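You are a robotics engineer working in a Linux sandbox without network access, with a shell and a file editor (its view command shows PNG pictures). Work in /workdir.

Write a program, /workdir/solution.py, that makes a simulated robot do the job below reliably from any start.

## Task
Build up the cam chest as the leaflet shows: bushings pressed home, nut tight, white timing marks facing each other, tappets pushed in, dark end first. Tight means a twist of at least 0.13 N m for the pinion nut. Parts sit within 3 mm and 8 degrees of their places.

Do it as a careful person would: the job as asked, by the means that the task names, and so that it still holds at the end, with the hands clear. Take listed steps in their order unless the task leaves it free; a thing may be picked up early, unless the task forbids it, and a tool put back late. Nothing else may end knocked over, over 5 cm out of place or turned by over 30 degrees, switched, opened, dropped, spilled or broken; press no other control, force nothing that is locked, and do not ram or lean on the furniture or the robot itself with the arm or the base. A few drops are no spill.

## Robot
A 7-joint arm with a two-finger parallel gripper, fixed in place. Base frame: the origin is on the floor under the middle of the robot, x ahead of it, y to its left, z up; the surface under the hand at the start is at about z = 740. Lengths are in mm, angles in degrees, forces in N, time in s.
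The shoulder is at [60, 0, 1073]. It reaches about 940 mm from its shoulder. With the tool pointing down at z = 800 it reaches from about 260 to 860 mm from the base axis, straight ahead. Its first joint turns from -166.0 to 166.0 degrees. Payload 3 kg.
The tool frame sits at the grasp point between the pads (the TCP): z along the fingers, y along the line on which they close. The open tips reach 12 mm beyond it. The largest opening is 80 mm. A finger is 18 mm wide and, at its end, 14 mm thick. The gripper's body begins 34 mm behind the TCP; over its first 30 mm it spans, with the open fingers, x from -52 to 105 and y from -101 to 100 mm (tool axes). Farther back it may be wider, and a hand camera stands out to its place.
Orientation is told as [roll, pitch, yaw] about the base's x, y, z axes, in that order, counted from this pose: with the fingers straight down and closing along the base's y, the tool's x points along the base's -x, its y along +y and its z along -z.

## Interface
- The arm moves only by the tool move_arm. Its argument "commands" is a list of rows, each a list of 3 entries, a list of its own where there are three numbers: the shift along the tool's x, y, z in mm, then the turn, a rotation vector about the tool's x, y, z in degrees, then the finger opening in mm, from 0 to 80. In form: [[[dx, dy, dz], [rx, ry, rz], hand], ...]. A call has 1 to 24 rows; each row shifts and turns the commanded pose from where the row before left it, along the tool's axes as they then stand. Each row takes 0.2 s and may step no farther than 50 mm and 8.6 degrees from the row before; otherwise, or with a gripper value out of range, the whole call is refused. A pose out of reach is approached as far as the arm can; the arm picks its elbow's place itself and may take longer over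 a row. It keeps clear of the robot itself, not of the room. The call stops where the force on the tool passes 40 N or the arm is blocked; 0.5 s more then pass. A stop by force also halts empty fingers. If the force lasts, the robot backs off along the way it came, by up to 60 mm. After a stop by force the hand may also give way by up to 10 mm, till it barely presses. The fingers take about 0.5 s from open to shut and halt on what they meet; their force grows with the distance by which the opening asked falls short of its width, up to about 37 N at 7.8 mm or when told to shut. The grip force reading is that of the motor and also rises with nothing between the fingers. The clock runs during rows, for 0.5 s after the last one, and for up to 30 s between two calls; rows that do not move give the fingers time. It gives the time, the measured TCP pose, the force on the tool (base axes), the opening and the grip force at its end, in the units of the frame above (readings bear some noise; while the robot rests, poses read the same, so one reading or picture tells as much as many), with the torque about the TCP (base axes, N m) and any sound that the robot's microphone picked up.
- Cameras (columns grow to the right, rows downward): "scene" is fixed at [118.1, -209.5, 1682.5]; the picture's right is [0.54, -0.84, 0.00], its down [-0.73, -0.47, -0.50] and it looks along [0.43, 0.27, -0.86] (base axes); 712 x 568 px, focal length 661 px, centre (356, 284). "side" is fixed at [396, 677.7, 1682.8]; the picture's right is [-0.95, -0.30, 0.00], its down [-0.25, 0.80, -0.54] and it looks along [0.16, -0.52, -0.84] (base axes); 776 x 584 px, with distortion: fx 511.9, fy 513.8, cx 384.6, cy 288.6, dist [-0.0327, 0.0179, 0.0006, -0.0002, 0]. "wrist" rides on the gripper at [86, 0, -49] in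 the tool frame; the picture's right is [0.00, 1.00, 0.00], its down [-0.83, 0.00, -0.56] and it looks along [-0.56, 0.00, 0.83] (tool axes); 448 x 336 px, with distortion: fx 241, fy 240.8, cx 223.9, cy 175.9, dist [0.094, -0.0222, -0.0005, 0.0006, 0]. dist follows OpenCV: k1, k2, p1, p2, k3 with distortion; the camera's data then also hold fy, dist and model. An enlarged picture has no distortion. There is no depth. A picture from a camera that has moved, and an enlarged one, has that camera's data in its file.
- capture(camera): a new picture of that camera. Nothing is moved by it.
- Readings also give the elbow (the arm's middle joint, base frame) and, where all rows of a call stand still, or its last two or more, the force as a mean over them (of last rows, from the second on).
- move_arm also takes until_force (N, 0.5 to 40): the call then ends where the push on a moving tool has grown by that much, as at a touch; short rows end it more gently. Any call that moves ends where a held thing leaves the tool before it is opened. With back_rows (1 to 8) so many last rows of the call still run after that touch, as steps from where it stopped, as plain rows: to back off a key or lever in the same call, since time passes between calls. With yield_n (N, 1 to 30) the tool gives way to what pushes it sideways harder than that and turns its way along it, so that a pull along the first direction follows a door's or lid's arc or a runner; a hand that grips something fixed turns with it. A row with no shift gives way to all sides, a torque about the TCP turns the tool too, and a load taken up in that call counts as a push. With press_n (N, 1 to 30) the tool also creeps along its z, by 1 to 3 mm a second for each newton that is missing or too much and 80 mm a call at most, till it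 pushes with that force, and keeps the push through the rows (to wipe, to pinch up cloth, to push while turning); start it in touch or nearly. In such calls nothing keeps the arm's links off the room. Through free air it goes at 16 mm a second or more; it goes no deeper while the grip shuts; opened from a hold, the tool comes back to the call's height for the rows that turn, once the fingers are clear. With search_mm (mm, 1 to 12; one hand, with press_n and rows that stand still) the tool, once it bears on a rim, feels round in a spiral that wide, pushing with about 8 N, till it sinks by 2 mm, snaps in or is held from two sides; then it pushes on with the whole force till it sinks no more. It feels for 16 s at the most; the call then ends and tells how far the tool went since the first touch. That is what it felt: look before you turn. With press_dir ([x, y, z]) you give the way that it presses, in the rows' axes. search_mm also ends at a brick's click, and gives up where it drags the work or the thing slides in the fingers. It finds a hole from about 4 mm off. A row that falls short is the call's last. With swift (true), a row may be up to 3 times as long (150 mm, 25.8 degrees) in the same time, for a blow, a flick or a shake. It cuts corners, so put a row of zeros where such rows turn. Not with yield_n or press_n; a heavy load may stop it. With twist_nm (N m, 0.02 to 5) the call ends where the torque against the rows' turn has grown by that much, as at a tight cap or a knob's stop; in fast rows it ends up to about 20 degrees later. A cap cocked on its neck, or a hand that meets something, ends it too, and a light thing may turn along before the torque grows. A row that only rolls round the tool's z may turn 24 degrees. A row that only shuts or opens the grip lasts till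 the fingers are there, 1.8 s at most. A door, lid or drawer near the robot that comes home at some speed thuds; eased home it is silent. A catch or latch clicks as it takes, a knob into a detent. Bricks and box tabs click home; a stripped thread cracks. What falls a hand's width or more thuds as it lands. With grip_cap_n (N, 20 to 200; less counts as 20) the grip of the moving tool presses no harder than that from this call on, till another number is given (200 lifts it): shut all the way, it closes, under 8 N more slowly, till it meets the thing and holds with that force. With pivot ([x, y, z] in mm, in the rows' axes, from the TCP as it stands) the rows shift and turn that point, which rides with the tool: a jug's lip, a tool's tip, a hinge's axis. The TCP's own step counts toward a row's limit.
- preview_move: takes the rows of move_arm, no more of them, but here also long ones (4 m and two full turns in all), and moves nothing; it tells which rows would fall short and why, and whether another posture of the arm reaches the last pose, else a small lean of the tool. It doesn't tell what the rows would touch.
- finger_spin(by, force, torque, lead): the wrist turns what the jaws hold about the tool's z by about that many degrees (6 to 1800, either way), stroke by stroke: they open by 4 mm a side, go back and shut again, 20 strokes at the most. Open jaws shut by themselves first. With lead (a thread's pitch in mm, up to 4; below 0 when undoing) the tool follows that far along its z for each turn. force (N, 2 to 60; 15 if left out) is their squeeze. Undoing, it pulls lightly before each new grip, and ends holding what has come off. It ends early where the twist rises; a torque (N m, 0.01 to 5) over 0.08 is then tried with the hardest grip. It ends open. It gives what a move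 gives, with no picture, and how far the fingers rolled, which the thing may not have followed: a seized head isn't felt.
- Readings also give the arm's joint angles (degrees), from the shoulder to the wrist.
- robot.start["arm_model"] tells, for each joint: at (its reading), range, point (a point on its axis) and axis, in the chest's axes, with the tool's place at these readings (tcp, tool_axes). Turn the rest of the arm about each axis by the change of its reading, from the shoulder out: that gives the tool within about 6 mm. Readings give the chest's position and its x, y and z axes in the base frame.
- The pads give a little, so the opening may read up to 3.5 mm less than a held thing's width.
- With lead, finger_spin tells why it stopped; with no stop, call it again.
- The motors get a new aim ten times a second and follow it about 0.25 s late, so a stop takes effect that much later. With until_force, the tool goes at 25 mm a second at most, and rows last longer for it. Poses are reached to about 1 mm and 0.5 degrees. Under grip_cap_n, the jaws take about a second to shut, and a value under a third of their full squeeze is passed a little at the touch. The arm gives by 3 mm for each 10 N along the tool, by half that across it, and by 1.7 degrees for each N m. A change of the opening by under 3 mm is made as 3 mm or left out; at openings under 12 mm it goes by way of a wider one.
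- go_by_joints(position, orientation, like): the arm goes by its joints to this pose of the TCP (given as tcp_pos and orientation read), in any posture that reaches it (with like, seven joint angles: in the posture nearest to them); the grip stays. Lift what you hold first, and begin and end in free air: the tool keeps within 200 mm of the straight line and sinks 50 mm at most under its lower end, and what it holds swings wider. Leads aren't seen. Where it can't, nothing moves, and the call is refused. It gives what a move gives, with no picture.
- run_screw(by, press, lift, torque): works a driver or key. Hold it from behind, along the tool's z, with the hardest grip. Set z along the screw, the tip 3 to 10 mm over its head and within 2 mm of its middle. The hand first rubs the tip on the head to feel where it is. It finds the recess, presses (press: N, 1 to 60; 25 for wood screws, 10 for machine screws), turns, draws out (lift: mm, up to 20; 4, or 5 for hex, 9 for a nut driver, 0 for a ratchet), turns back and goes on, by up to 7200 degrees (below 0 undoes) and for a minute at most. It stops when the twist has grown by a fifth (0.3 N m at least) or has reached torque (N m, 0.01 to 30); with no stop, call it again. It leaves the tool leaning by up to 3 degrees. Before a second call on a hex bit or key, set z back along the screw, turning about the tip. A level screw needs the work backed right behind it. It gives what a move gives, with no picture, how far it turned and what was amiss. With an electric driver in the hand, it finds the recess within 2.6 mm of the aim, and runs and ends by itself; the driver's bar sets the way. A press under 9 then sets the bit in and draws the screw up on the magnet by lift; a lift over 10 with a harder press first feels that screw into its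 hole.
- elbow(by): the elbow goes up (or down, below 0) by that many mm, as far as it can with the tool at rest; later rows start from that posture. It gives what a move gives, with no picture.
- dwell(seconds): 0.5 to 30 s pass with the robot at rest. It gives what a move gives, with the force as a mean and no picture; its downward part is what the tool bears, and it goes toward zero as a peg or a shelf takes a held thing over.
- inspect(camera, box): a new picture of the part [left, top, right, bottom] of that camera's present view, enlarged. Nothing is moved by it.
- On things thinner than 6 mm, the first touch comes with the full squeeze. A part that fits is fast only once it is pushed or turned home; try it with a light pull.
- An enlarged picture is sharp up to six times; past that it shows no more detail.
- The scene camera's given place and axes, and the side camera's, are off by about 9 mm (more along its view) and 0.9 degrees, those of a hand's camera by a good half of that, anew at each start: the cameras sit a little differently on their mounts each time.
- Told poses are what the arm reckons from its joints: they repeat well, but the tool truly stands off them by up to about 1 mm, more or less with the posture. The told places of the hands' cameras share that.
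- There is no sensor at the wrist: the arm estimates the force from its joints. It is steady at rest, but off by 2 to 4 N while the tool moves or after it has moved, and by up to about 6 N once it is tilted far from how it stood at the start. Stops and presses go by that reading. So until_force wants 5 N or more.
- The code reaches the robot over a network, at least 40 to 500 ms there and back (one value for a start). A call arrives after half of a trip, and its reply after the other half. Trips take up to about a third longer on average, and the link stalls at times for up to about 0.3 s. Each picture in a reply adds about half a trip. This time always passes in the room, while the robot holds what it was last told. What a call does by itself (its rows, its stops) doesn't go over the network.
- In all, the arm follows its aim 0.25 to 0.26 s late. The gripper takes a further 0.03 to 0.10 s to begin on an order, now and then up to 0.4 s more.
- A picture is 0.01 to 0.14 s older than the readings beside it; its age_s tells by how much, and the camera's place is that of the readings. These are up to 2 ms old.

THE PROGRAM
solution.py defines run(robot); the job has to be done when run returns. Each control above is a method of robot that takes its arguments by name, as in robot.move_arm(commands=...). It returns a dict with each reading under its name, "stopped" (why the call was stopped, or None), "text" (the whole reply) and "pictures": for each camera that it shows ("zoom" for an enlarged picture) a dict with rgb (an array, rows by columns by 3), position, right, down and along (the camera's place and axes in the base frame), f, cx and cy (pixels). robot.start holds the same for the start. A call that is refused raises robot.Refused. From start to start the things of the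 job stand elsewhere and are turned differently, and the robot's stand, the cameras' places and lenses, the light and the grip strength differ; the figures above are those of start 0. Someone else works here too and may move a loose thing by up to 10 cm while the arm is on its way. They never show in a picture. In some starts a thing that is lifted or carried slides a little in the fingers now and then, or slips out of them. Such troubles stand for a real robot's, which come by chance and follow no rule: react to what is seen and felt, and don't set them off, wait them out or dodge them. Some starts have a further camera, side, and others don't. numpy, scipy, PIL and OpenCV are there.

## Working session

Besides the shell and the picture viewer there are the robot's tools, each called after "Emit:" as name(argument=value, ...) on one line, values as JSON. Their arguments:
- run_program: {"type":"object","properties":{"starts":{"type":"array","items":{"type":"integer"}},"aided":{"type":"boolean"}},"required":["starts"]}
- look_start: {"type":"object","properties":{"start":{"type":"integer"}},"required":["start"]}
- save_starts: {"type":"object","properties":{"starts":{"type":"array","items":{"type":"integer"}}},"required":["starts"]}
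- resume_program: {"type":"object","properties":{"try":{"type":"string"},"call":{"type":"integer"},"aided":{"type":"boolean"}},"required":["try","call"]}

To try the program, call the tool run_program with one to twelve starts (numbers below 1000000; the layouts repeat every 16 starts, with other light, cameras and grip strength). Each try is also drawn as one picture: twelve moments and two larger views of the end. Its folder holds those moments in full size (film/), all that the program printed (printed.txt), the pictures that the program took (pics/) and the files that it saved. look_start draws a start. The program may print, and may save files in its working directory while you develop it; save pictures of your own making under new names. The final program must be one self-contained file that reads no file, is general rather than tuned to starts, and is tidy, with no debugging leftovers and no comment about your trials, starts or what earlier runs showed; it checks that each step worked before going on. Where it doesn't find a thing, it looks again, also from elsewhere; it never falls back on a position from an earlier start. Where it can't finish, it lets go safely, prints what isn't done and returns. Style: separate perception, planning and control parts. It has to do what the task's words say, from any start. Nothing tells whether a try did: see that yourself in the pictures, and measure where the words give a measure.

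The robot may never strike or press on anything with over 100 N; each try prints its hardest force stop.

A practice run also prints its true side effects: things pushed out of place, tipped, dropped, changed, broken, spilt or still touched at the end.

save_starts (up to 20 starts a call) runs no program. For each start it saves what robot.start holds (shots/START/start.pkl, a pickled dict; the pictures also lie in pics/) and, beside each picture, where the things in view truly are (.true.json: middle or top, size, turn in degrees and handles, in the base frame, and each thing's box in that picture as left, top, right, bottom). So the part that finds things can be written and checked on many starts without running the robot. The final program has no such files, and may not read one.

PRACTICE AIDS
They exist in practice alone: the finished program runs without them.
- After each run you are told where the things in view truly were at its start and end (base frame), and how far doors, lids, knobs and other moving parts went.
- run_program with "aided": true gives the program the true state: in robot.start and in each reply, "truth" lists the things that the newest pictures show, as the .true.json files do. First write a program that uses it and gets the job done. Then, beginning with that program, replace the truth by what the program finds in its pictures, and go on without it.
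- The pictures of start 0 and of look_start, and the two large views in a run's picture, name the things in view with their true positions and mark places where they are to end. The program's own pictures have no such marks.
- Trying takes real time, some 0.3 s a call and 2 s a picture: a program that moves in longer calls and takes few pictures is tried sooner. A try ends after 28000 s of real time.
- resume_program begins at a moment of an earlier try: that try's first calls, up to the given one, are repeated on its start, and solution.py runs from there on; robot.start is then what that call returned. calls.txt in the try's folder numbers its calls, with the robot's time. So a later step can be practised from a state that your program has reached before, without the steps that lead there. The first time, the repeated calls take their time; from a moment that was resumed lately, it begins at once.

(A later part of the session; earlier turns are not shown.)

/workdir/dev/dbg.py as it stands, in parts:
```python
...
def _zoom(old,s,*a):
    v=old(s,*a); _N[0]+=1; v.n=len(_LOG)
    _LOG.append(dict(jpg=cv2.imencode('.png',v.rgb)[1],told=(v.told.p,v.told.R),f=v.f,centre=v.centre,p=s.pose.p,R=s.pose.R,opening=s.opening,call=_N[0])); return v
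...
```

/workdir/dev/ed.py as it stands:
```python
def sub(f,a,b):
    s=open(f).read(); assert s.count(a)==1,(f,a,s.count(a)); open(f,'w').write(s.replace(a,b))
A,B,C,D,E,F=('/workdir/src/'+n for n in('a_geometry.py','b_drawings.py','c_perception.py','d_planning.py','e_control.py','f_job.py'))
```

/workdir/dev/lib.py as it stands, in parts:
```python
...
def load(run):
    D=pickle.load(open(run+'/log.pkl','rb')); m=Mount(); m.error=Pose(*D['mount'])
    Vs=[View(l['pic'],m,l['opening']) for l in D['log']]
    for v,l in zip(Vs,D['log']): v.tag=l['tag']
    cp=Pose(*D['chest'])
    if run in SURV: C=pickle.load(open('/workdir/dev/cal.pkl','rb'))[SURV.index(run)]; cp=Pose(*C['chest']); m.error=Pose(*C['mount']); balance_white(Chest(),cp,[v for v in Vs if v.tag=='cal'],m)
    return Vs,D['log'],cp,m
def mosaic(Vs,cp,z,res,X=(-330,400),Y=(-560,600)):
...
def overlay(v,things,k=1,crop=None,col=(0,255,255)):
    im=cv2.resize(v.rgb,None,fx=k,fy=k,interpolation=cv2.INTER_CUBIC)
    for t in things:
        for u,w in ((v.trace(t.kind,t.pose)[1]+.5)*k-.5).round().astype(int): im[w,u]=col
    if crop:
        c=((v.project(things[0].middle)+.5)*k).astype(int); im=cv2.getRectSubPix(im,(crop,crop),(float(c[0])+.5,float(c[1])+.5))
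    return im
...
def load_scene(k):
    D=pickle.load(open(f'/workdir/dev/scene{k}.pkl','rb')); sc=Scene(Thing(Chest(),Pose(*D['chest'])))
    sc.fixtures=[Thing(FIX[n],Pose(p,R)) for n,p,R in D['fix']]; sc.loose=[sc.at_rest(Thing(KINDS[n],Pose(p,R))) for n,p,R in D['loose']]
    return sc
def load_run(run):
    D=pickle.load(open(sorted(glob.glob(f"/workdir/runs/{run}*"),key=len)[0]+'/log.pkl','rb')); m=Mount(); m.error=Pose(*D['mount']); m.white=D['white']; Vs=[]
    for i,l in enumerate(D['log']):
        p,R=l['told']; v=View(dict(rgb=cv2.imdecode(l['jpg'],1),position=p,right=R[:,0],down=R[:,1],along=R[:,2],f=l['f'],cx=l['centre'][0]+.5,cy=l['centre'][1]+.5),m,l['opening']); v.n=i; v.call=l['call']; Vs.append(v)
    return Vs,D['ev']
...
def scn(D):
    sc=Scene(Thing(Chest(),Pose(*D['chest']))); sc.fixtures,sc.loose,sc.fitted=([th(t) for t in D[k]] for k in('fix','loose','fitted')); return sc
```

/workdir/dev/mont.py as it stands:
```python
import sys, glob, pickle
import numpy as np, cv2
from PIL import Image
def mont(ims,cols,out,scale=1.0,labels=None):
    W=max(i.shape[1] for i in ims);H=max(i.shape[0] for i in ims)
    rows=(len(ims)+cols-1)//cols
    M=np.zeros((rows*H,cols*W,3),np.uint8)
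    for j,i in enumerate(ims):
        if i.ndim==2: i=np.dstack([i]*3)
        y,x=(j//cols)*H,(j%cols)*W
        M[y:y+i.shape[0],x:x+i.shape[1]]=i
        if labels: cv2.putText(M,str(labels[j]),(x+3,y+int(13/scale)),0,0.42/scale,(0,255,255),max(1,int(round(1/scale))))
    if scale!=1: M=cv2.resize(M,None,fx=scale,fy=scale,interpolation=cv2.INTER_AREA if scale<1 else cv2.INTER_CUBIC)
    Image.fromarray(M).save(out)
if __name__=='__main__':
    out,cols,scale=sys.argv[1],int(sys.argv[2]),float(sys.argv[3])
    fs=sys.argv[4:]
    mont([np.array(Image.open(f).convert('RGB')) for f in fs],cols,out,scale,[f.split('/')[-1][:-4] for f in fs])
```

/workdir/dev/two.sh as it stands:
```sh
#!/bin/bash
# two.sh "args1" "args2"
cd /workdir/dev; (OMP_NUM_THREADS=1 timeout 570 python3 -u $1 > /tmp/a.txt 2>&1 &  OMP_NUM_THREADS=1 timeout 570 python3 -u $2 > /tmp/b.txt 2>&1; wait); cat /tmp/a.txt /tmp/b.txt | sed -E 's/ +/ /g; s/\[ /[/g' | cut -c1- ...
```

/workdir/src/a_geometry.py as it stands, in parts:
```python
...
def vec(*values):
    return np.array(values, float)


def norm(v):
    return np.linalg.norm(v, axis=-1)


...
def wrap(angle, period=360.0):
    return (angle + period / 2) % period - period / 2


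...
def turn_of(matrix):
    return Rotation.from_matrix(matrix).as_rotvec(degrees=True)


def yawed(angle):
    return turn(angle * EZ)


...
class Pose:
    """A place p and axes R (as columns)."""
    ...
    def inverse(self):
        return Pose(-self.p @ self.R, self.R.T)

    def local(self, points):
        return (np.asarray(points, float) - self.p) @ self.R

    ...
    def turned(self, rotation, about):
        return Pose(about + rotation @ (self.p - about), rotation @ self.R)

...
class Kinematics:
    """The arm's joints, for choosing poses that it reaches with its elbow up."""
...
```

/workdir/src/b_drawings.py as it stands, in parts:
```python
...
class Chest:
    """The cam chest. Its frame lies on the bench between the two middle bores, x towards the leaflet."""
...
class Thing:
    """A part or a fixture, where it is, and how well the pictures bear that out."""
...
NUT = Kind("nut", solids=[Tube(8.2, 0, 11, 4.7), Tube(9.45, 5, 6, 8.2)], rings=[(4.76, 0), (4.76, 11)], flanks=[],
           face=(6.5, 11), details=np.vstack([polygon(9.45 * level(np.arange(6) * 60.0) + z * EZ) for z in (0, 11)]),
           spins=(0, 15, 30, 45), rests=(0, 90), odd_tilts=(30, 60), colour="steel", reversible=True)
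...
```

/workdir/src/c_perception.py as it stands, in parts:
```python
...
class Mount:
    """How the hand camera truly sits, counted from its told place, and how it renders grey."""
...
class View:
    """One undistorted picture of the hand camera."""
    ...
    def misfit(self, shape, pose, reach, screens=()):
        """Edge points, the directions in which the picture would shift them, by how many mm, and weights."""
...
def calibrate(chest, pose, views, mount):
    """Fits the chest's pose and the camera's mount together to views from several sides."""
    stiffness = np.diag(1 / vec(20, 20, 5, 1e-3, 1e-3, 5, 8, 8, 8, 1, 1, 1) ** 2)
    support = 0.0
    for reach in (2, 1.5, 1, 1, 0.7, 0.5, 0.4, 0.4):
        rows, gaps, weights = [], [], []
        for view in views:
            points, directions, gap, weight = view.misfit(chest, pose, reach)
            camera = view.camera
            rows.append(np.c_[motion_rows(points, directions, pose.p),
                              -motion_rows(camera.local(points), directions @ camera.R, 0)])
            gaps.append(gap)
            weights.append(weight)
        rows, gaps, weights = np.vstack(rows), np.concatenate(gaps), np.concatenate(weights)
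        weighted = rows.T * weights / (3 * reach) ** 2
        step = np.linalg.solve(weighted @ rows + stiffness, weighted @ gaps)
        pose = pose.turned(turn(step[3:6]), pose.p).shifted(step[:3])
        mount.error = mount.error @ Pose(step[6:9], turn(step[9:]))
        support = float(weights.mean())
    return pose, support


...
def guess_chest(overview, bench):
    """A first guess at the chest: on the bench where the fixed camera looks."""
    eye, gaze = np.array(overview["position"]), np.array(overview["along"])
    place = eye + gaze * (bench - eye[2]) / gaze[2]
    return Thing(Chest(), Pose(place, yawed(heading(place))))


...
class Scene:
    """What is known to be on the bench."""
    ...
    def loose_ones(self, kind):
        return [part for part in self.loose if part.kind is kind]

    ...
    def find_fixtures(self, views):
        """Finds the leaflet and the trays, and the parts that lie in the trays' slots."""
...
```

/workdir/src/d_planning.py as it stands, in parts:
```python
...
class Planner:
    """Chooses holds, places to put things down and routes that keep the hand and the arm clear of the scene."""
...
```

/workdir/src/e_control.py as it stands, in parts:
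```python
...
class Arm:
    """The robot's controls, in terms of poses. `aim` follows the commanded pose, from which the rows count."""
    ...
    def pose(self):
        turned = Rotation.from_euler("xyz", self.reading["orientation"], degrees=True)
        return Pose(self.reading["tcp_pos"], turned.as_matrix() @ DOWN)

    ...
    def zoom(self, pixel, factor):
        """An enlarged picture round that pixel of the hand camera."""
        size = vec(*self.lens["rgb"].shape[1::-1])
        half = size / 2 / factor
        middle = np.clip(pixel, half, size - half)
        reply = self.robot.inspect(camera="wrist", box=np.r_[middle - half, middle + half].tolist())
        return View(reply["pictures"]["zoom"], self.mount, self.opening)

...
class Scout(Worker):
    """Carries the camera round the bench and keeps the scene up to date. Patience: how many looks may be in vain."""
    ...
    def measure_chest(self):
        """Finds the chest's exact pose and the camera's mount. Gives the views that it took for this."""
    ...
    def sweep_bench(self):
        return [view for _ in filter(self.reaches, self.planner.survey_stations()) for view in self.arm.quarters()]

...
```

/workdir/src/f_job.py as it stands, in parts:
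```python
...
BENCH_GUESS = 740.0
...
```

```bash
cd /workdir/dev; grep -n "stock\|plan" ../runs/020_start78/out.txt | cut -c1-200 | tail -12; cat > a.py <<'E'
from lib import *
Vs,ev=load_run('020_start78'); E=[e for e in ev if e['ev']=='plan']; sc=scn(E[-1]['scene']); cp=sc.chest.pose
s0=load_scene(14); c0=s0.chest.pose
for a,b in zip(sc.fixtures,s0.fixtures): print(a.kind.name,cp.local(a.pose.p),wrap(a.pose.yaw-cp.yaw),'%.2f'%a.support,'|',c0.local(b.pose.p),wrap(b.pose.yaw-c0.yaw))
print([c0.local(p.middle) for p in s0.loose_ones(NUT)],[cp.local(p.middle) for p in scn(E[0]['scene']).loose_ones(NUT)])
m=mosaic(Vs[19:75],cp,5,1.0)
mont([m],1,'/tmp/v.png',1)
E
OMP_NUM_THREADS=1 timeout 300 python a.py; cat t16.py
```

```text
84:  plan bush(2,454,10 t0 0.56) 2s lee6 ('bushing', 'picktilt 0', 'lean 0', 'bite 4.0', 'final')
110:  plan bush(143,314,9 t0 0.60) 2s lee6 ('bushing', 'picktilt 0', 'lean 0', 'bite 4.0', 'final')
136:  plan worm(143,43,15 t0 0.68) 0s lee6 ('worm', 'picktilt 0', 'lean 0', 'bite 6.0', 'final')
161:  plan pini(253,-289,5 t0 0.59) 5s lee6 ('DRAG', 54, array([ -8., -16.,   0.]))
181:  stock [112] 3 r0 1s nut(265,-239,5 t0 0.52) pini(245,-304,5 t0 0.58) | doubt
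182:  plan pini(245,-304,5 t0 0.58) 1s lee6 ('pinion', 'picktilt 30', 'lean -30', 'bite 0.7', ('stage', array([-190.,  430.,    0.]), 0))
207:  stock [119] 3 r0 1s pini(-189,430,4 t0 0.56) | doubt
208:  plan pini(-189,430,4 t0 0.56) 0s lee6 ('pinion', 'picktilt 0', 'lean 0', 'bite 3.3', 'final')
235:  plan None 17s lee3 None
236:    #296 474s plan_afresh/search/look_round/set_opening  [621.7  89.6 940. ] e [ 0.2 -0.2 -0. ] F [-0.3, 1.1, -1.0] op 79.9 0.0  
239:  stock [128] 1 r0 0s nut(264,-239,6 t0 0.42) | doubt
240:  plan None 15s lee3 None
leaflet [179.33 -56.04   0.  ] 0.2815449161683432 0.35 | [179.17  52.94  -0.  ] 0.22453733020827826
tappet tray [ -71.78 -312.12    0.  ] 16.94564461063166 0.53 | [ -71.96 -312.33    0.  ] 16.8639214161162
shim tray [  33.45 -257.59   -0.  ] -178.19445073611126 0.71 | [  33.51 -257.92    0.  ] -178.25622873615907
gear tray [ -0.21 250.18  -0.  ] -0.038629473591953456 0.74 | [  0.08 250.42  -0.  ] 179.92955772707853
bushing tray [ 14.81 380.08  -0.  ] 89.94484484962447 0.62 | [ 15.12 380.58   0.  ] 89.88085502786896
worm tray [  99.61 -275.1    -0.  ] -0.003037472936227914 0.52 | [  99.62 -275.58   -0.  ] -0.06484372898580659
[array([ 265.05, -239.67,    5.56])] []
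from lib import *
cv2.setNumThreads(1)
for k in map(int,sys.argv[1:]):
    Vs,L,cp,m=load(SURV[k]); S=[v for v in Vs if v.tag=='survey']; sc=Scene(Thing(Chest(),cp)); t0=time.time()
    sc.find_fixtures(S); t1=time.time(); n=len(sc.loose)
    D=Finder(sc,S).take_stock()
    f=lambda p:'%s(%d,%d,%d t%d %.2f)'%(p.kind.name[:4],*cp.local(p.middle),angle_between(p.pose.axis,EZ),p.support)
    print(k,'t %d %d'%(t1-t0,time.time()-t1),'fix',[round(x.support,2) for x in sc.fixtures],'slots',n,'%.2f'%min(p.support for p in sc.loose[:n]),'missing',[kk.name for kk in NEEDED if sc.missing(kk)],*[f(p) for p in D if sc.missing(p.kind)][:4],'weakest',f(min(sc.loose[n:],key=lambda p:p.support)),flush=True)
    pickle.dump(dict(chest=(cp.p,cp.R),fix=[(x.kind.name,x.pose.p,x.pose.R) for x in sc.fixtures],loose=[(x.kind.name,x.pose.p,x.pose.R) for x in sc.loose],doubt=[(x.kind.name,x.pose.p,x.pose.R) for x in D if sc.missing(x.kind)]),open(f'scene{k}.pkl','wb'))
```

View /tmp/v.png

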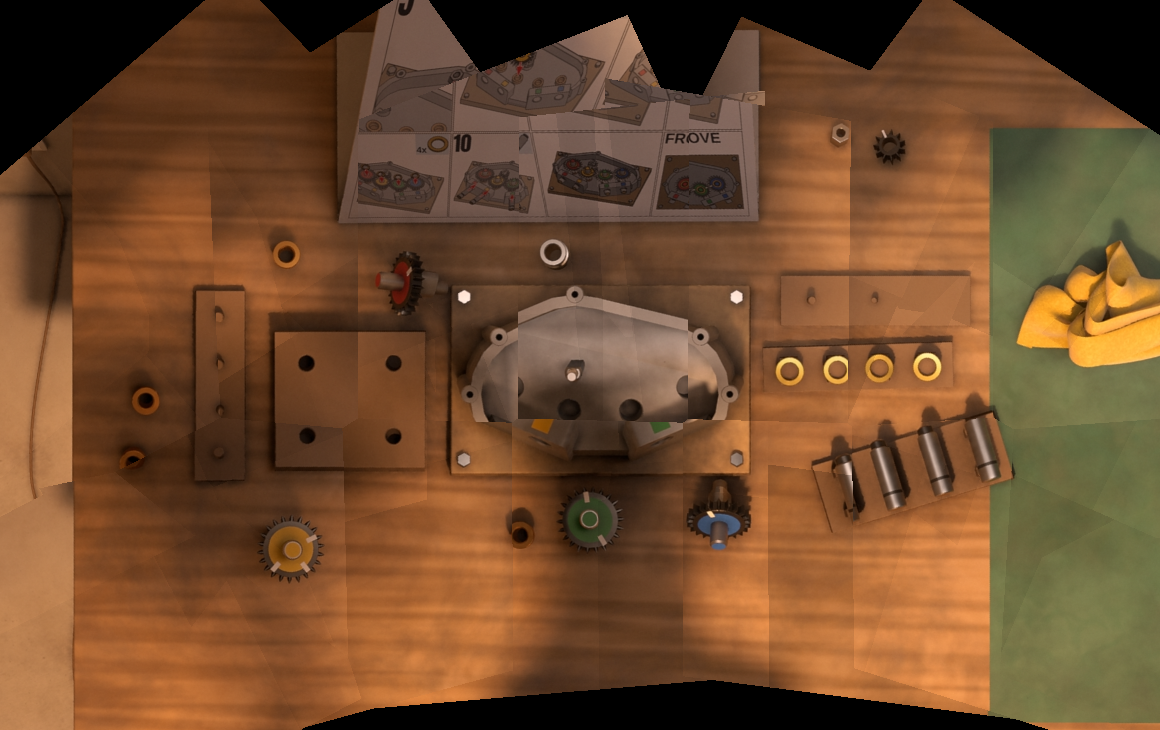

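```bash
cd /workdir/dev; cat > a.py <<'E'
from lib import *
os.makedirs('surveys',exist_ok=True)
for R in sorted(glob.glob('/workdir/runs/0[12]*')):
    if not os.path.exists(R+'/log.pkl'): continue
    D=pickle.load(open(R+'/log.pkl','rb')); E=[e for e in D.get('ev',[]) if e['ev']=='stock']
    if not E or len(E[0]['views'])<30: continue
    n=int(R.split('start')[1]); e=E[0]; sc=scn(e['scene']); cp=sc.chest.pose; s0=load_scene(n%16); c0=s0.chest.pose
    pickle.dump(dict(log=[D['log'][i] for i in e['views']],mount=D['mount'],white=D['white'],chest=e['scene']['chest']),open('surveys/%d.pkl'%n,'wb'))
    bad=['%s %s %.1f'%(a.kind.name[:4],(cp.local(a.pose.p)-c0.local(b.pose.p))[:2].round(),wrap(a.pose.yaw-cp.yaw-b.pose.yaw+c0.yaw)) for a,b in zip(sc.fixtures,s0.fixtures) if norm(cp.local(a.pose.p)-c0.local(b.pose.p))>2.5]
    print(n,'L%d'%(n%16),len(e['views']),'slots',len(sc.loose),' '.join('%.2f'%f.support for f in sc.fixtures),*bad)
E
OMP_NUM_THREADS=1 timeout 500 python a.py; cat ../runs/020_start77/pics/002_zoom.json
```

```text
1 L1 56 slots 8 0.77 0.51 0.73 0.73 0.58 0.54
1 L1 56 slots 8 0.78 0.52 0.73 0.72 0.59 0.52
12 L12 56 slots 8 0.73 0.54 0.70 0.77 0.54 0.54
3 L3 56 slots 8 0.73 0.57 0.74 0.74 0.60 0.57
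6 L6 56 slots 8 0.30 0.58 0.74 0.82 0.57 0.55 leaf [-0. 13.] -0.0
0 L0 56 slots 8 0.71 0.55 0.73 0.63 0.64 0.54
11 L11 56 slots 8 0.90 0.55 0.76 0.69 0.65 0.56
15 L15 56 slots 8 0.71 0.51 0.66 0.69 0.51 0.50
2 L2 56 slots 8 0.75 0.54 0.78 0.78 0.67 0.56
5 L5 56 slots 8 0.64 0.50 0.63 0.75 0.47 0.48
9 L9 56 slots 8 0.68 0.59 0.76 0.82 0.58 0.55
10 L10 56 slots 8 0.80 0.54 0.71 0.70 0.53 0.54
13 L13 56 slots 8 0.76 0.49 0.65 0.65 0.49 0.48
14 L14 56 slots 8 0.66 0.53 0.73 0.69 0.62 0.52
4 L4 56 slots 8 0.71 0.55 0.69 0.73 0.56 0.54
7 L7 56 slots 8 0.81 0.52 0.73 0.67 0.52 0.49
8 L8 56 slots 8 0.58 0.52 0.65 0.56 0.50 0.49
32 L0 56 slots 8 0.72 0.58 0.76 0.65 0.64 0.54
33 L1 56 slots 8 0.76 0.54 0.76 0.74 0.59 0.54
35 L3 56 slots 8 0.70 0.55 0.72 0.74 0.59 0.52
38 L6 56 slots 8 0.68 0.53 0.68 0.76 0.53 0.52
43 L11 56 slots 8 0.87 0.57 0.75 0.71 0.68 0.59
44 L12 56 slots 8 0.77 0.60 0.77 0.81 0.60 0.60
45 L13 56 slots 8 0.83 0.60 0.77 0.71 0.59 0.61
46 L14 56 slots 8 0.78 0.55 0.74 0.73 0.67 0.56
48 L0 56 slots 8 0.73 0.59 0.76 0.67 0.67 0.55
49 L1 56 slots 8 0.79 0.49 0.70 0.70 0.53 0.46
50 L2 56 slots 8 0.81 0.55 0.76 0.77 0.64 0.54
52 L4 56 slots 8 0.75 0.59 0.76 0.75 0.58 0.59
53 L5 56 slots 8 0.69 0.57 0.71 0.80 0.54 0.55
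55 L7 56 slots 8 0.81 0.50 0.71 0.67 0.60 0.49
56 L8 56 slots 8 0.68 0.58 0.76 0.60 0.56 0.59
57 L9 56 slots 8 0.69 0.57 0.72 0.81 0.52 0.54
58 L10 56 slots 8 0.70 0.56 0.74 0.70 0.57 0.56
63 L15 56 slots 8 0.74 0.55 0.72 0.71 0.54 0.54
64 L0 56 slots 8 0.76 0.58 0.77 0.65 0.67 0.55
65 L1 56 slots 8 0.73 0.55 0.76 0.73 0.59 0.52
67 L3 56 slots 8 0.72 0.56 0.73 0.75 0.63 0.55
68 L4 56 slots 8 0.70 0.57 0.74 0.70 0.57 0.56
69 L5 56 slots 8 0.76 0.55 0.69 0.80 0.52 0.53
70 L6 56 slots 8 0.67 0.52 0.66 0.77 0.50 0.51
71 L7 56 slots 8 0.79 0.53 0.76 0.67 0.60 0.52
72 L8 56 slots 8 0.68 0.58 0.73 0.59 0.56 0.58
73 L9 56 slots 8 0.70 0.54 0.71 0.79 0.50 0.51
74 L10 56 slots 8 0.69 0.54 0.72 0.71 0.54 0.52
75 L11 56 slots 8 0.73 0.56 0.74 0.70 0.63 0.56
76 L12 56 slots 8 0.73 0.55 0.71 0.78 0.55 0.54
78 L14 56 slots 8 0.35 0.53 0.71 0.74 0.62 0.52 leaf [   0. -109.] 0.1
79 L15 56 slots 8 0.73 0.57 0.74 0.73 0.55 0.56
80 L0 56 slots 8 0.72 0.55 0.72 0.65 0.63 0.52
81 L1 56 slots 8 0.81 0.52 0.75 0.71 0.57 0.51
82 L2 56 slots 8 0.69 0.57 0.79 0.76 0.66 0.59
83 L3 56 slots 8 0.70 0.55 0.70 0.71 0.59 0.51
84 L4 56 slots 8 0.76 0.58 0.77 0.76 0.58 0.58
85 L5 56 slots 8 0.76 0.56 0.70 0.79 0.51 0.55
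86 L6 56 slots 8 0.68 0.57 0.72 0.72 0.53 0.55
87 L7 56 slots 8 0.79 0.54 0.74 0.70 0.60 0.49
{"position": [459.8, -10.3, 1119.6], "right": [0.026, 0.9997, 0.0041], "down": [0.9239, -0.0257, 0.3819], "along": [0.3818, -0.0062, -0.9242], "f": 247.6, "cx": 224.1, "cy": 173.5, "age_s": 0.029}
```

```bash
cd /workdir/dev; cat > replay.py <<'E'
# replay.py RUNDIR.. : rebuild surveys/N.pkl from a run's pics (no log needed)
from lib import *
class Replay:
    class Refused(Exception): pass
    def __init__(s,R):
        n=int(R.split('start')[1]); s.start=pickle.load(open('/workdir/shots/%d/start.pkl'%(n%16),'rb')); s.files=iter(sorted(glob.glob(R+'/pics/*_zoom.json')))
        for c in('wrist','scene'): s.start['pictures'][c]=s.pic(R+'/pics/000_%s.json'%c)
    def pic(s,f): return dict(json.load(open(f)),rgb=cv2.imread(f[:-4]+'png')[...,::-1].copy())
    def inspect(s,**k): return dict(pictures=dict(zoom=s.pic(next(s.files))))
    def go_by_joints(s,position,orientation,like): return {'tcp_pos':position,'orientation':orientation,'joint angles':like,'opening':80,'stopped':None}
def load_survey(n):
    D=pickle.load(open('/workdir/dev/surveys/%d.pkl'%n,'rb')); m=Mount(); m.error=Pose(*D['mount']); m.white=D['white']; Vs=[]
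    for l in D['log']:
        p,R=l['told']; Vs.append(View(dict(rgb=cv2.imdecode(l['jpg'],1),position=p,right=R[:,0],down=R[:,1],along=R[:,2],f=l['f'],cx=l['centre'][0]+.5,cy=l['centre'][1]+.5),m,l['opening']))
    return Vs,Scene(Thing(Chest(),Pose(*D['chest'])))
if __name__=='__main__':
  for R in sys.argv[1:]:
    r=Replay('/workdir/runs/'+R); arm,sc=Arm(r),Scene(guess_chest(r.start['pictures']['scene'],BENCH_GUESS)); S=Scout(arm,Planner(Kinematics(r.start),sc))
    close,Vs=S.measure_chest(),S.sweep_bench(); cp,sup=calibrate(sc.chest.kind,sc.chest.pose,close+Vs,arm.mount); m=arm.mount; print(R,cp.p,cp.yaw,sup,m.error.p,len(Vs))
    pickle.dump(dict(log=[dict(jpg=cv2.imencode('.png',v.rgb)[1],told=(v.told.p,v.told.R),f=v.f,centre=v.centre,opening=80) for v in Vs],mount=(m.error.p,m.error.R),white=m.white,chest=(cp.p,cp.R)),open('surveys/%s.pkl'%R.split('start')[1],'wb'))
E
export OMP_NUM_THREADS=1; timeout 200 python replay.py 020_start77; cat > a.py <<'E'
from replay import *
Vs,sc=load_survey(77); cp=sc.chest.pose; sc.find_fixtures(Vs); s0=load_scene(13); c0=s0.chest.pose
for a,b in zip(sc.fixtures,s0.fixtures): print(a.kind.name,cp.local(a.pose.p),wrap(a.pose.yaw-cp.yaw),'%.2f'%a.support,'|',c0.local(b.pose.p),wrap(b.pose.yaw-c0.yaw))
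print([(p.kind.name,cp.local(p.middle).round(),round(p.support,2)) for p in sc.loose])
mont([mosaic(Vs,cp,15,1.0)],1,'/tmp/v.png',1)
E
timeout 300 python a.py
```

```text
Traceback (most recent call last):
  File "/workdir/dev/replay.py", line 19, in <module>
    close,Vs=S.measure_chest(),S.sweep_bench(); cp,sup=calibrate(sc.chest.kind,sc.chest.pose,close+Vs,arm.mount); m=arm.mount; print(R,cp.p,cp.yaw,sup,m.error.p,len(Vs))
             ~~~~~~~~~~~~~~~^^
  File "/workdir/src/e_control.py", line 183, in measure_chest
    wide = self.arm.view(chest.pose @ vec(10, 0, 60), 500)
  File "/workdir/src/e_control.py", line 104, in view
    flat = cv2.projectPoints(local[None], np.zeros(3), np.zeros(3), np.eye(3), self.lens.get("dist"))[0].ravel()
           ~~~~~~~~~~~~~~~~~^^^^^^^^^^^^^^^^^^^^^^^^^^^^^^^^^^^^^^^^^^^^^^^^^^^^^^^^^^^^^^^^^^^^^^^^^
cv2.error: OpenCV(4.12.0) :-1: error: (-5:Bad argument) in function 'projectPoints'
> Overload resolution failed:
>  - distCoeffs is not a numpy array, neither a scalar
>  - Expected Ptr<cv::UMat> for argument 'distCoeffs'

Traceback (most recent call last):
  File "/workdir/dev/a.py", line 2, in <module>
    Vs,sc=load_survey(77); cp=sc.chest.pose; sc.find_fixtures(Vs); s0=load_scene(13); c0=s0.chest.pose
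          ~~~~~~~~~~~^^^^
  File "/workdir/dev/replay.py", line 12, in load_survey
    D=pickle.load(open('/workdir/dev/surveys/%d.pkl'%n,'rb')); m=Mount(); m.error=Pose(*D['mount']); m.white=D['white']; Vs=[]
                  ~~~~^^^^^^^^^^^^^^^^^^^^^^^^^^^^^^^^^^^^^^
FileNotFoundError: [Errno 2] No such file or directory: '/workdir/dev/surveys/77.pkl'
```

View /tmp/v.png

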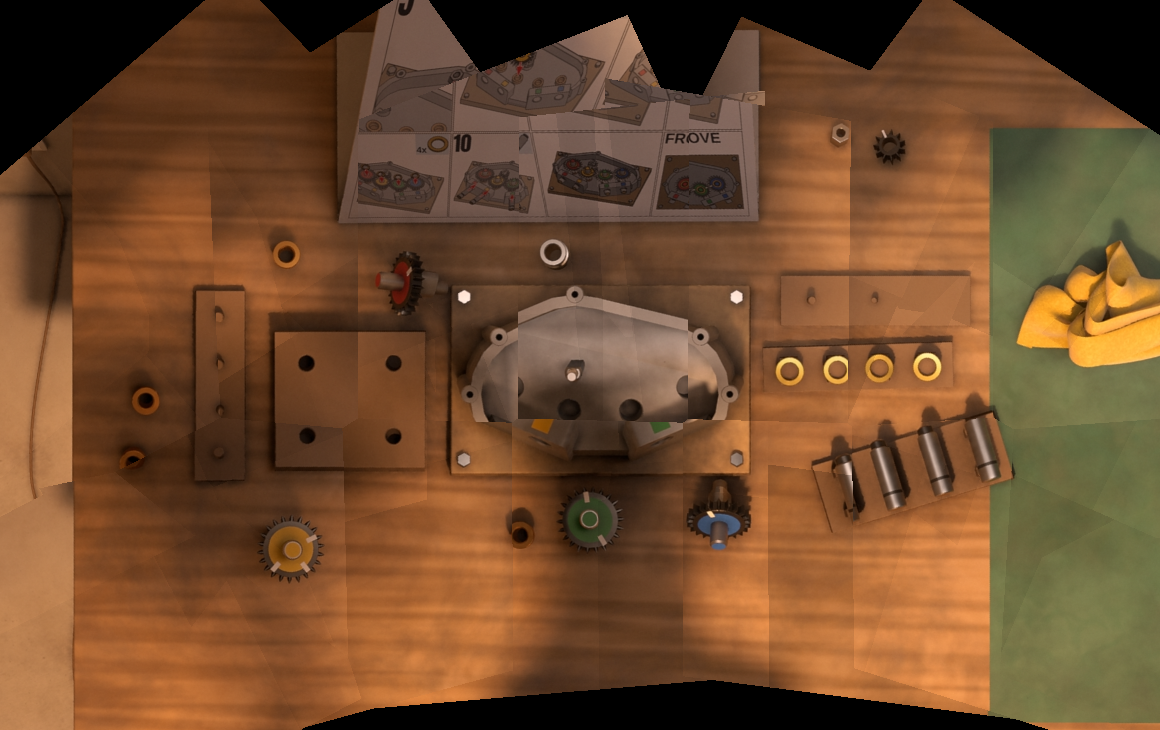

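```bash
cd /workdir/dev; cat > e.py <<'E'
from ed import *
sub(E,'''        flat = cv2.projectPoints(local[None], np.zeros(3), np.zeros(3), np.eye(3), self.lens.get("dist"))[0].ravel()
''','''        distortion = vec(*self.lens.get("dist", np.zeros(5)))
        flat = cv2.projectPoints(local[None], np.zeros(3), np.zeros(3), np.eye(3), distortion)[0].ravel()
''')
E
python e.py; python - <<'E'
import pickle,glob
for f in sorted(glob.glob('/workdir/shots/*/start.pkl')):
    w=pickle.load(open(f,'rb'))['pictures']['wrist']; print(f.split('/')[3],type(w.get('dist','absent')).__name__,w.get('model'),w['rgb'].shape,round(w['f']),end=' | ')
E
export OMP_NUM_THREADS=1; timeout 200 python replay.py 020_start77 && timeout 300 python a.py
```

```text
0 ndarray radial (336, 448, 3) 241 | 1 ndarray radial (336, 448, 3) 241 | 10 ndarray radial (336, 448, 3) 241 | 1000 ndarray radial (336, 448, 3) 241 | 11 ndarray radial (336, 448, 3) 241 | 12 ndarray radial (336, 448, 3) 241 | 13 ndarray radial (336, 448, 3) 241 | 14 ndarray radial (336, 448, 3) 241 | 15 ndarray radial (336, 448, 3) 241 | 16 ndarray radial (336, 448, 3) 241 | 17 ndarray radial (336, 448, 3) 241 | 18 ndarray radial (336, 448, 3) 241 | 19 ndarray radial (336, 448, 3) 241 | 2 ndarray radial (336, 448, 3) 241 | 20 ndarray radial (336, 448, 3) 241 | 3 ndarray radial (336, 448, 3) 241 | 32 ndarray radial (336, 448, 3) 241 | 4 ndarray radial (336, 448, 3) 241 | 48 ndarray radial (336, 448, 3) 241 | 5 ndarray radial (336, 448, 3) 241 | 6 ndarray radial (336, 448, 3) 241 | 7 ndarray radial (336, 448, 3) 241 | 8 ndarray radial (336, 448, 3) 241 | 9 ndarray radial (336, 448, 3) 241 | 020_start77 [580.51 -30.96 740.29] 1.0310486798353493 0.49540183075250827 [ 2.97  0.39 -4.51] 56
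leaflet [ 181.16 -107.5     0.  ] 0.20152770949400178 0.39 | [ 182.7  -108.09   -0.  ] 1.6604959889708653
tappet tray [ -43.89 -279.35   -0.  ] -0.8325968181792405 0.29 | [ -37.17 -279.37   -0.  ] -0.1626574217936536
shim tray [  31.82 -276.02   -0.  ] 179.86648676768073 0.39 | [  35.98 -275.06   -0.  ] -179.96687893245695
gear tray [  3.58 250.36   0.  ] 179.5875499566103 0.28 | [ -0.2  249.91   0.  ] -179.94309179169375
bushing tray [ 22.03 379.97  -0.  ] -90.36327488281123 0.25 | [ 14.67 379.72   0.  ] 89.99344459808157
worm tray [  94.65 -276.02    0.  ] -0.3390104620521015 0.25 | [  99.67 -275.15   -0.  ] 0.0060343811118457324
[]
```

```bash
cd /workdir/dev; cat t45.py; cat > a.py <<'E'
from replay import *
import lib
R='020_start77'
r=Replay('/workdir/runs/'+R); arm,sc=Arm(r),Scene(guess_chest(r.start['pictures']['scene'],BENCH_GUESS)); S=Scout(arm,Planner(Kinematics(r.start),sc)); m=arm.mount
c0,r0=lib.calibrate,lib.calibrate_roughly
def cr(ch,pose,si,m):
    print('first',pose.p,pose.yaw)
    for v,p in si: print('  sight',p.p,round(p.yaw,2))
    p=r0(ch,pose,si,m); print('rough',p.p,p.yaw,m.error.p,turn_of(m.error.R)); return p
def ca(ch,pose,vs,m):
    p,s=c0(ch,pose,vs,m); print('cal',p.p,p.yaw,s,m.error.p,turn_of(m.error.R)); return p,s
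lib.calibrate,lib.calibrate_roughly=ca,cr
close=S.measure_chest()
print([round(v.misfit(sc.chest.kind,sc.chest.pose,.4)[3].mean(),2) for v in close])
mont([overlay(v,[sc.chest],1) for v in close],4,'/tmp/v.png',1)
p=sc.chest.pose
for i in range(4): p,_=ca(sc.chest.kind,p,close,m)
E
OMP_NUM_THREADS=1 timeout 300 python a.py
```

```text
# calibration stress: t45.py part
from lib import *
import lib
cv2.setNumThreads(1); rng=np.random.default_rng(int(sys.argv[1])); SUP=[]
fp=lib.fit_pose
def f(*a,**k): r=fp(*a,**k); SUP.append(r[1]); return r
lib.fit_pose=f
R=[r for r in sorted(glob.glob('../runs/01[3-9]_*')) if os.path.exists(r+'/log.pkl')]
for r in R[int(sys.argv[1])%2::2]:
    Vs,E=load_run(os.path.basename(r)); m=Vs[0].mount; true=m.error; ch=Chest(); m.white=Mount().white; m.error=Pose()
    if not E: SUP.clear(); print(r[-11:],[(p:=spot_chest(ch,v,740)) and p.p.round() for v in Vs],np.round(SUP,2)); continue
    cp=scn(E[0]['scene']).chest.pose; n=E[0]['views'][0]; V=Vs[:n]; cams=[v.told@true for v in V]; o=[]
    for k in range(4):
        e=true if k==0 else Pose(rng.normal(0,(6,6,13)),turn(rng.normal(0,.6,3))); m.error=Pose(); SUP.clear()
        for v,c in zip(V,cams): v.told=c@e.inverse()
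        p=spot_chest(ch,V[0],740)
        if not p: o.append('NOTSEEN%s'%e.p.round()); continue
        W=V[n%3 or 3:]; S=[(v,spot_chest(ch,v,p.p[2])) for v in W[::3]]; S=[s for s in S if s[1]]
        q,sup=calibrate(ch,calibrate_roughly(ch,p,S,m),[v for i,v in enumerate(W) if i%3],m); bad=norm(q.p-cp.p)>1.5 or sup<.6 or len(S)<4 or SUP[0]<.4
        if bad or not k: o.append('%.2f n%d %.2f d%.1f'%(SUP[0],len(S),sup,norm(q.p-cp.p)))
    print(r[-2:],true.p.round(),*o,sep='|',end='; ',flush=True)
first [582.36 -39.37 736.98] 0.6468434828729376
  sight [580.86 -39.43 735.92] 0.55
  sight [574.82 -34.2  737.47] 0.5
  sight [583.07 -37.28 736.73] 0.81
  sight [586.67 -28.28 736.7 ] 0.49
  sight [578.99 -23.81 736.63] 0.53
  sight [582.34 -23.6  736.16] 0.66
rough [580.34 -31.06 740.15] 1.3939217040386027 [ 3.57 -0.3  -4.2 ] [-0.02  0.71 -0.65]
cal [580.39 -31.09 740.24] 1.2773751530361765 0.6667188814771088 [ 2.27  0.1  -4.44] [ 0.05  1.01 -0.47]
[np.float64(0.34), np.float64(0.46), np.float64(0.63), np.float64(0.74), np.float64(0.77), np.float64(0.8), np.float64(0.81), np.float64(0.71), np.float64(0.72), np.float64(0.71), np.float64(0.66), np.float64(0.65)]
cal [580.39 -31.09 740.22] 1.2808075002503596 0.6645512950742959 [ 2.26  0.08 -4.42] [ 0.05  1.01 -0.47]
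cal [580.39 -31.09 740.22] 1.2811446552176704 0.6652376797127361 [ 2.26  0.09 -4.42] [ 0.05  1.01 -0.47]
cal [580.39 -31.09 740.23] 1.2758832008428478 0.664371963113435 [ 2.27  0.08 -4.43] [ 0.05  1.01 -0.47]
cal [580.39 -31.09 740.22] 1.2770150708301289 0.6649608827376758 [ 2.27  0.08 -4.42] [ 0.05  1.01 -0.47]
```

View /tmp/v.png

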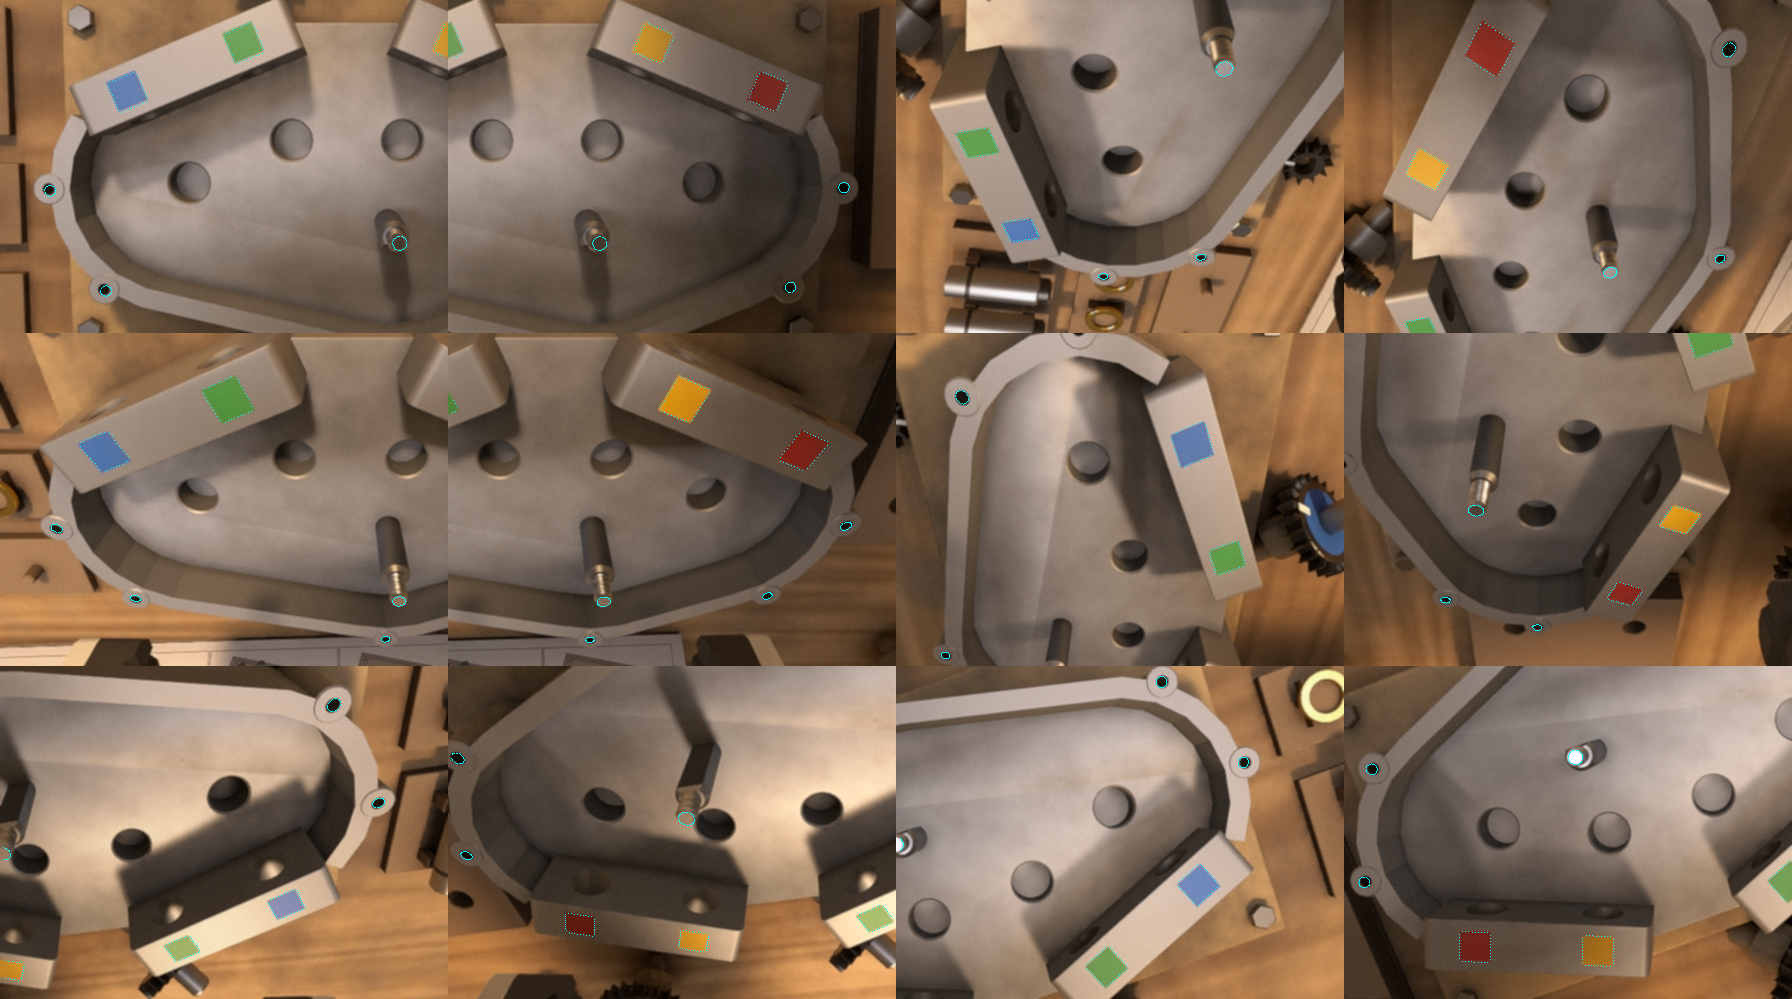

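```bash
cd /workdir/dev; cat > t48.py <<'E'
# full calibration replay from pics, with injected yaw errors: t48.py part
from replay import *
cv2.setNumThreads(1)
Rs=[r for r in sorted(glob.glob('/workdir/runs/01[3-7]_*')+glob.glob('/workdir/runs/020_*')) if len(glob.glob(r+'/pics/*zoom.json'))>74]
for R in Rs[int(sys.argv[1])::2]:
    r=Replay(R); arm,sc=Arm(r),Scene(guess_chest(r.start['pictures']['scene'],BENCH_GUESS)); S=Scout(arm,Planner(Kinematics(r.start),sc)); m=arm.mount; ch=sc.chest.kind
    try: close,Vs=S.measure_chest(),S.sweep_bench()
    except Exception as e: print(R[-2:],e); continue
    p0,e0=sc.chest.pose,m.error; o=['%s y%.2f'%(R.split('start')[1],wrap(p0.yaw,15))]
    for inj in (None,2.5,-2.5):
        p,m.error=p0,e0
        if inj:
            T=Pose().turned(yawed(inj-wrap(p0.yaw,15)),p0@vec(10,0,60)); p=T@p0; v=close[4]; m.error=v.told.inverse()@T@v.camera
        p,s=calibrate(ch,p,close+Vs,m); o.append('%.2f/%.2f'%(wrap(p.yaw,15),s))
    print(*o,end='; ',flush=True)
E
cat > e.py <<'E'
from ed import *
sub(C,"    for reach in (2, 1.5, 1, 1, 0.7, 0.5, 0.4, 0.4):\n        rows, gaps","    for reach in (5, 5, 5, 4, 4, 3, 3, 2, 2, 1.5, 1, 1, 0.7, 0.5, 0.4, 0.4):\n        rows, gaps")
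E
python e.py; ./two.sh "t48.py 0" "t48.py 1" 3000
```

```text
0 y0.27 0.13/0.85 0.13/0.85 0.13/0.85; 15 y-0.21 -0.00/0.83 -0.00/0.83 -0.00/0.83; 5 y0.11 -0.02/0.83 -0.02/0.83 -0.02/0.83; 10 y0.33 0.11/0.82 0.11/0.82 0.11/0.82; 14 y0.86 0.09/0.73 0.09/0.73 0.09/0.73; 7 y-0.08 -0.04/0.85 -0.04/0.85 -0.04/0.85; 32 y0.25 -0.14/0.82 -0.14/0.82 -0.14/0.82; 35 y-0.17 -0.06/0.80 1.08/0.47 -0.06/0.80; 43 y-0.10 -0.08/0.83 -0.08/0.82 -0.08/0.82; 45 y-0.30 -0.05/0.81 -0.05/0.81 -0.05/0.81; 48 y-0.17 0.08/0.84 0.08/0.84 0.08/0.84; 50 y-0.47 -0.01/0.81 -0.01/0.81 -0.01/0.81; 53 y0.37 -0.02/0.82 -0.02/0.82 -0.02/0.82; 56 y-0.08 -0.02/0.85 -0.02/0.85 -0.02/0.85; 58 y-0.21 -0.04/0.84 -0.04/0.84 -0.04/0.84; 64 y-0.06 -0.00/0.84 -0.00/0.84 -0.00/0.84; 67 y-0.39 0.01/0.76 2.58/0.31 0.01/0.76; 69 y0.09 -0.01/0.85 -0.01/0.85 -0.01/0.85; 71 y-0.18 -0.03/0.82 -0.03/0.82 -0.03/0.82; 73 y-0.05 0.03/0.83 0.03/0.82 0.03/0.83; 75 y0.05 -0.14/0.82 -0.13/0.82 -0.14/0.82; 77 y1.28 -0.04/0.60 -0.05/0.60 -0.78/0.37; 79 y-0.45 -0.10/0.80 1.24/0.42 -0.10/0.80; 81 y0.05 -0.03/0.84 -0.03/0.84 -0.03/0.84; 83 y-0.09 -0.03/0.84 -0.03/0.84 -0.03/0.84; 85 y-0.20 0.15/0.84 0.15/0.84 0.15/0.84; 87 y-0.04 -0.09/0.85 -0.09/0.85 -0.09/0.85; 11 y0.09 -0.01/0.83 -0.01/0.83 -0.01/0.83; 2 y0.10 -0.04/0.83 -0.04/0.83 -0.04/0.83; 9 y-0.22 -0.02/0.83 -0.02/0.83 -0.02/0.83; 13 y-0.24 -0.06/0.80 -0.06/0.80 -0.06/0.80; 4 y-0.28 0.05/0.83 0.05/0.83 0.05/0.83; 8 y0.06 -0.01/0.82 -0.01/0.82 -0.01/0.82; 33 y-0.26 -0.02/0.85 -0.02/0.85 -0.02/0.85; 38 y0.03 0.00/0.81 0.00/0.81 0.00/0.81; 44 y-0.04 -0.03/0.83 -0.02/0.83 -0.03/0.83; 46 y0.07 -0.02/0.80 -0.02/0.80 -0.02/0.80; 49 y-0.08 -0.02/0.81 -0.02/0.81 -0.02/0.81; 52 y-0.28 -0.05/0.84 -0.05/0.84 -0.05/0.84; 55 y0.77 0.09/0.74 0.09/0.74 0.09/0.74; 57 y-0.70 0.11/0.75 0.11/0.75 0.11/0.75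; 63 y0.23 -0.01/0.84 -0.01/0.84 -0.01/0.84; 65 y0.14 -0.05/0.84 -0.05/0.84 -0.05/0.84; 68 y0.07 -0.04/0.86 -0.04/0.86 -0.04/0.86; 70 y0.14 0.07/0.83 0.07/0.83 0.07/0.83; 72 y0.38 0.09/0.81 0.09/0.81 0.09/0.81; 74 y-0.21 0.02/0.84 0.02/0.84 0.02/0.84; 76 y-0.29 0.05/0.82 0.05/0.82 0.05/0.82; 78 y-0.17 -0.06/0.85 -0.06/0.85 -0.06/0.85; 80 y-0.04 0.00/0.85 0.00/0.85 0.00/0.85; 82 y0.08 -0.04/0.82 -0.04/0.82 -0.04/0.82; 84 y0.22 0.02/0.83 0.02/0.83 0.02/0.83; 86 y0.43 -0.08/0.77 -0.09/0.77 -0.09/0.77; 
```

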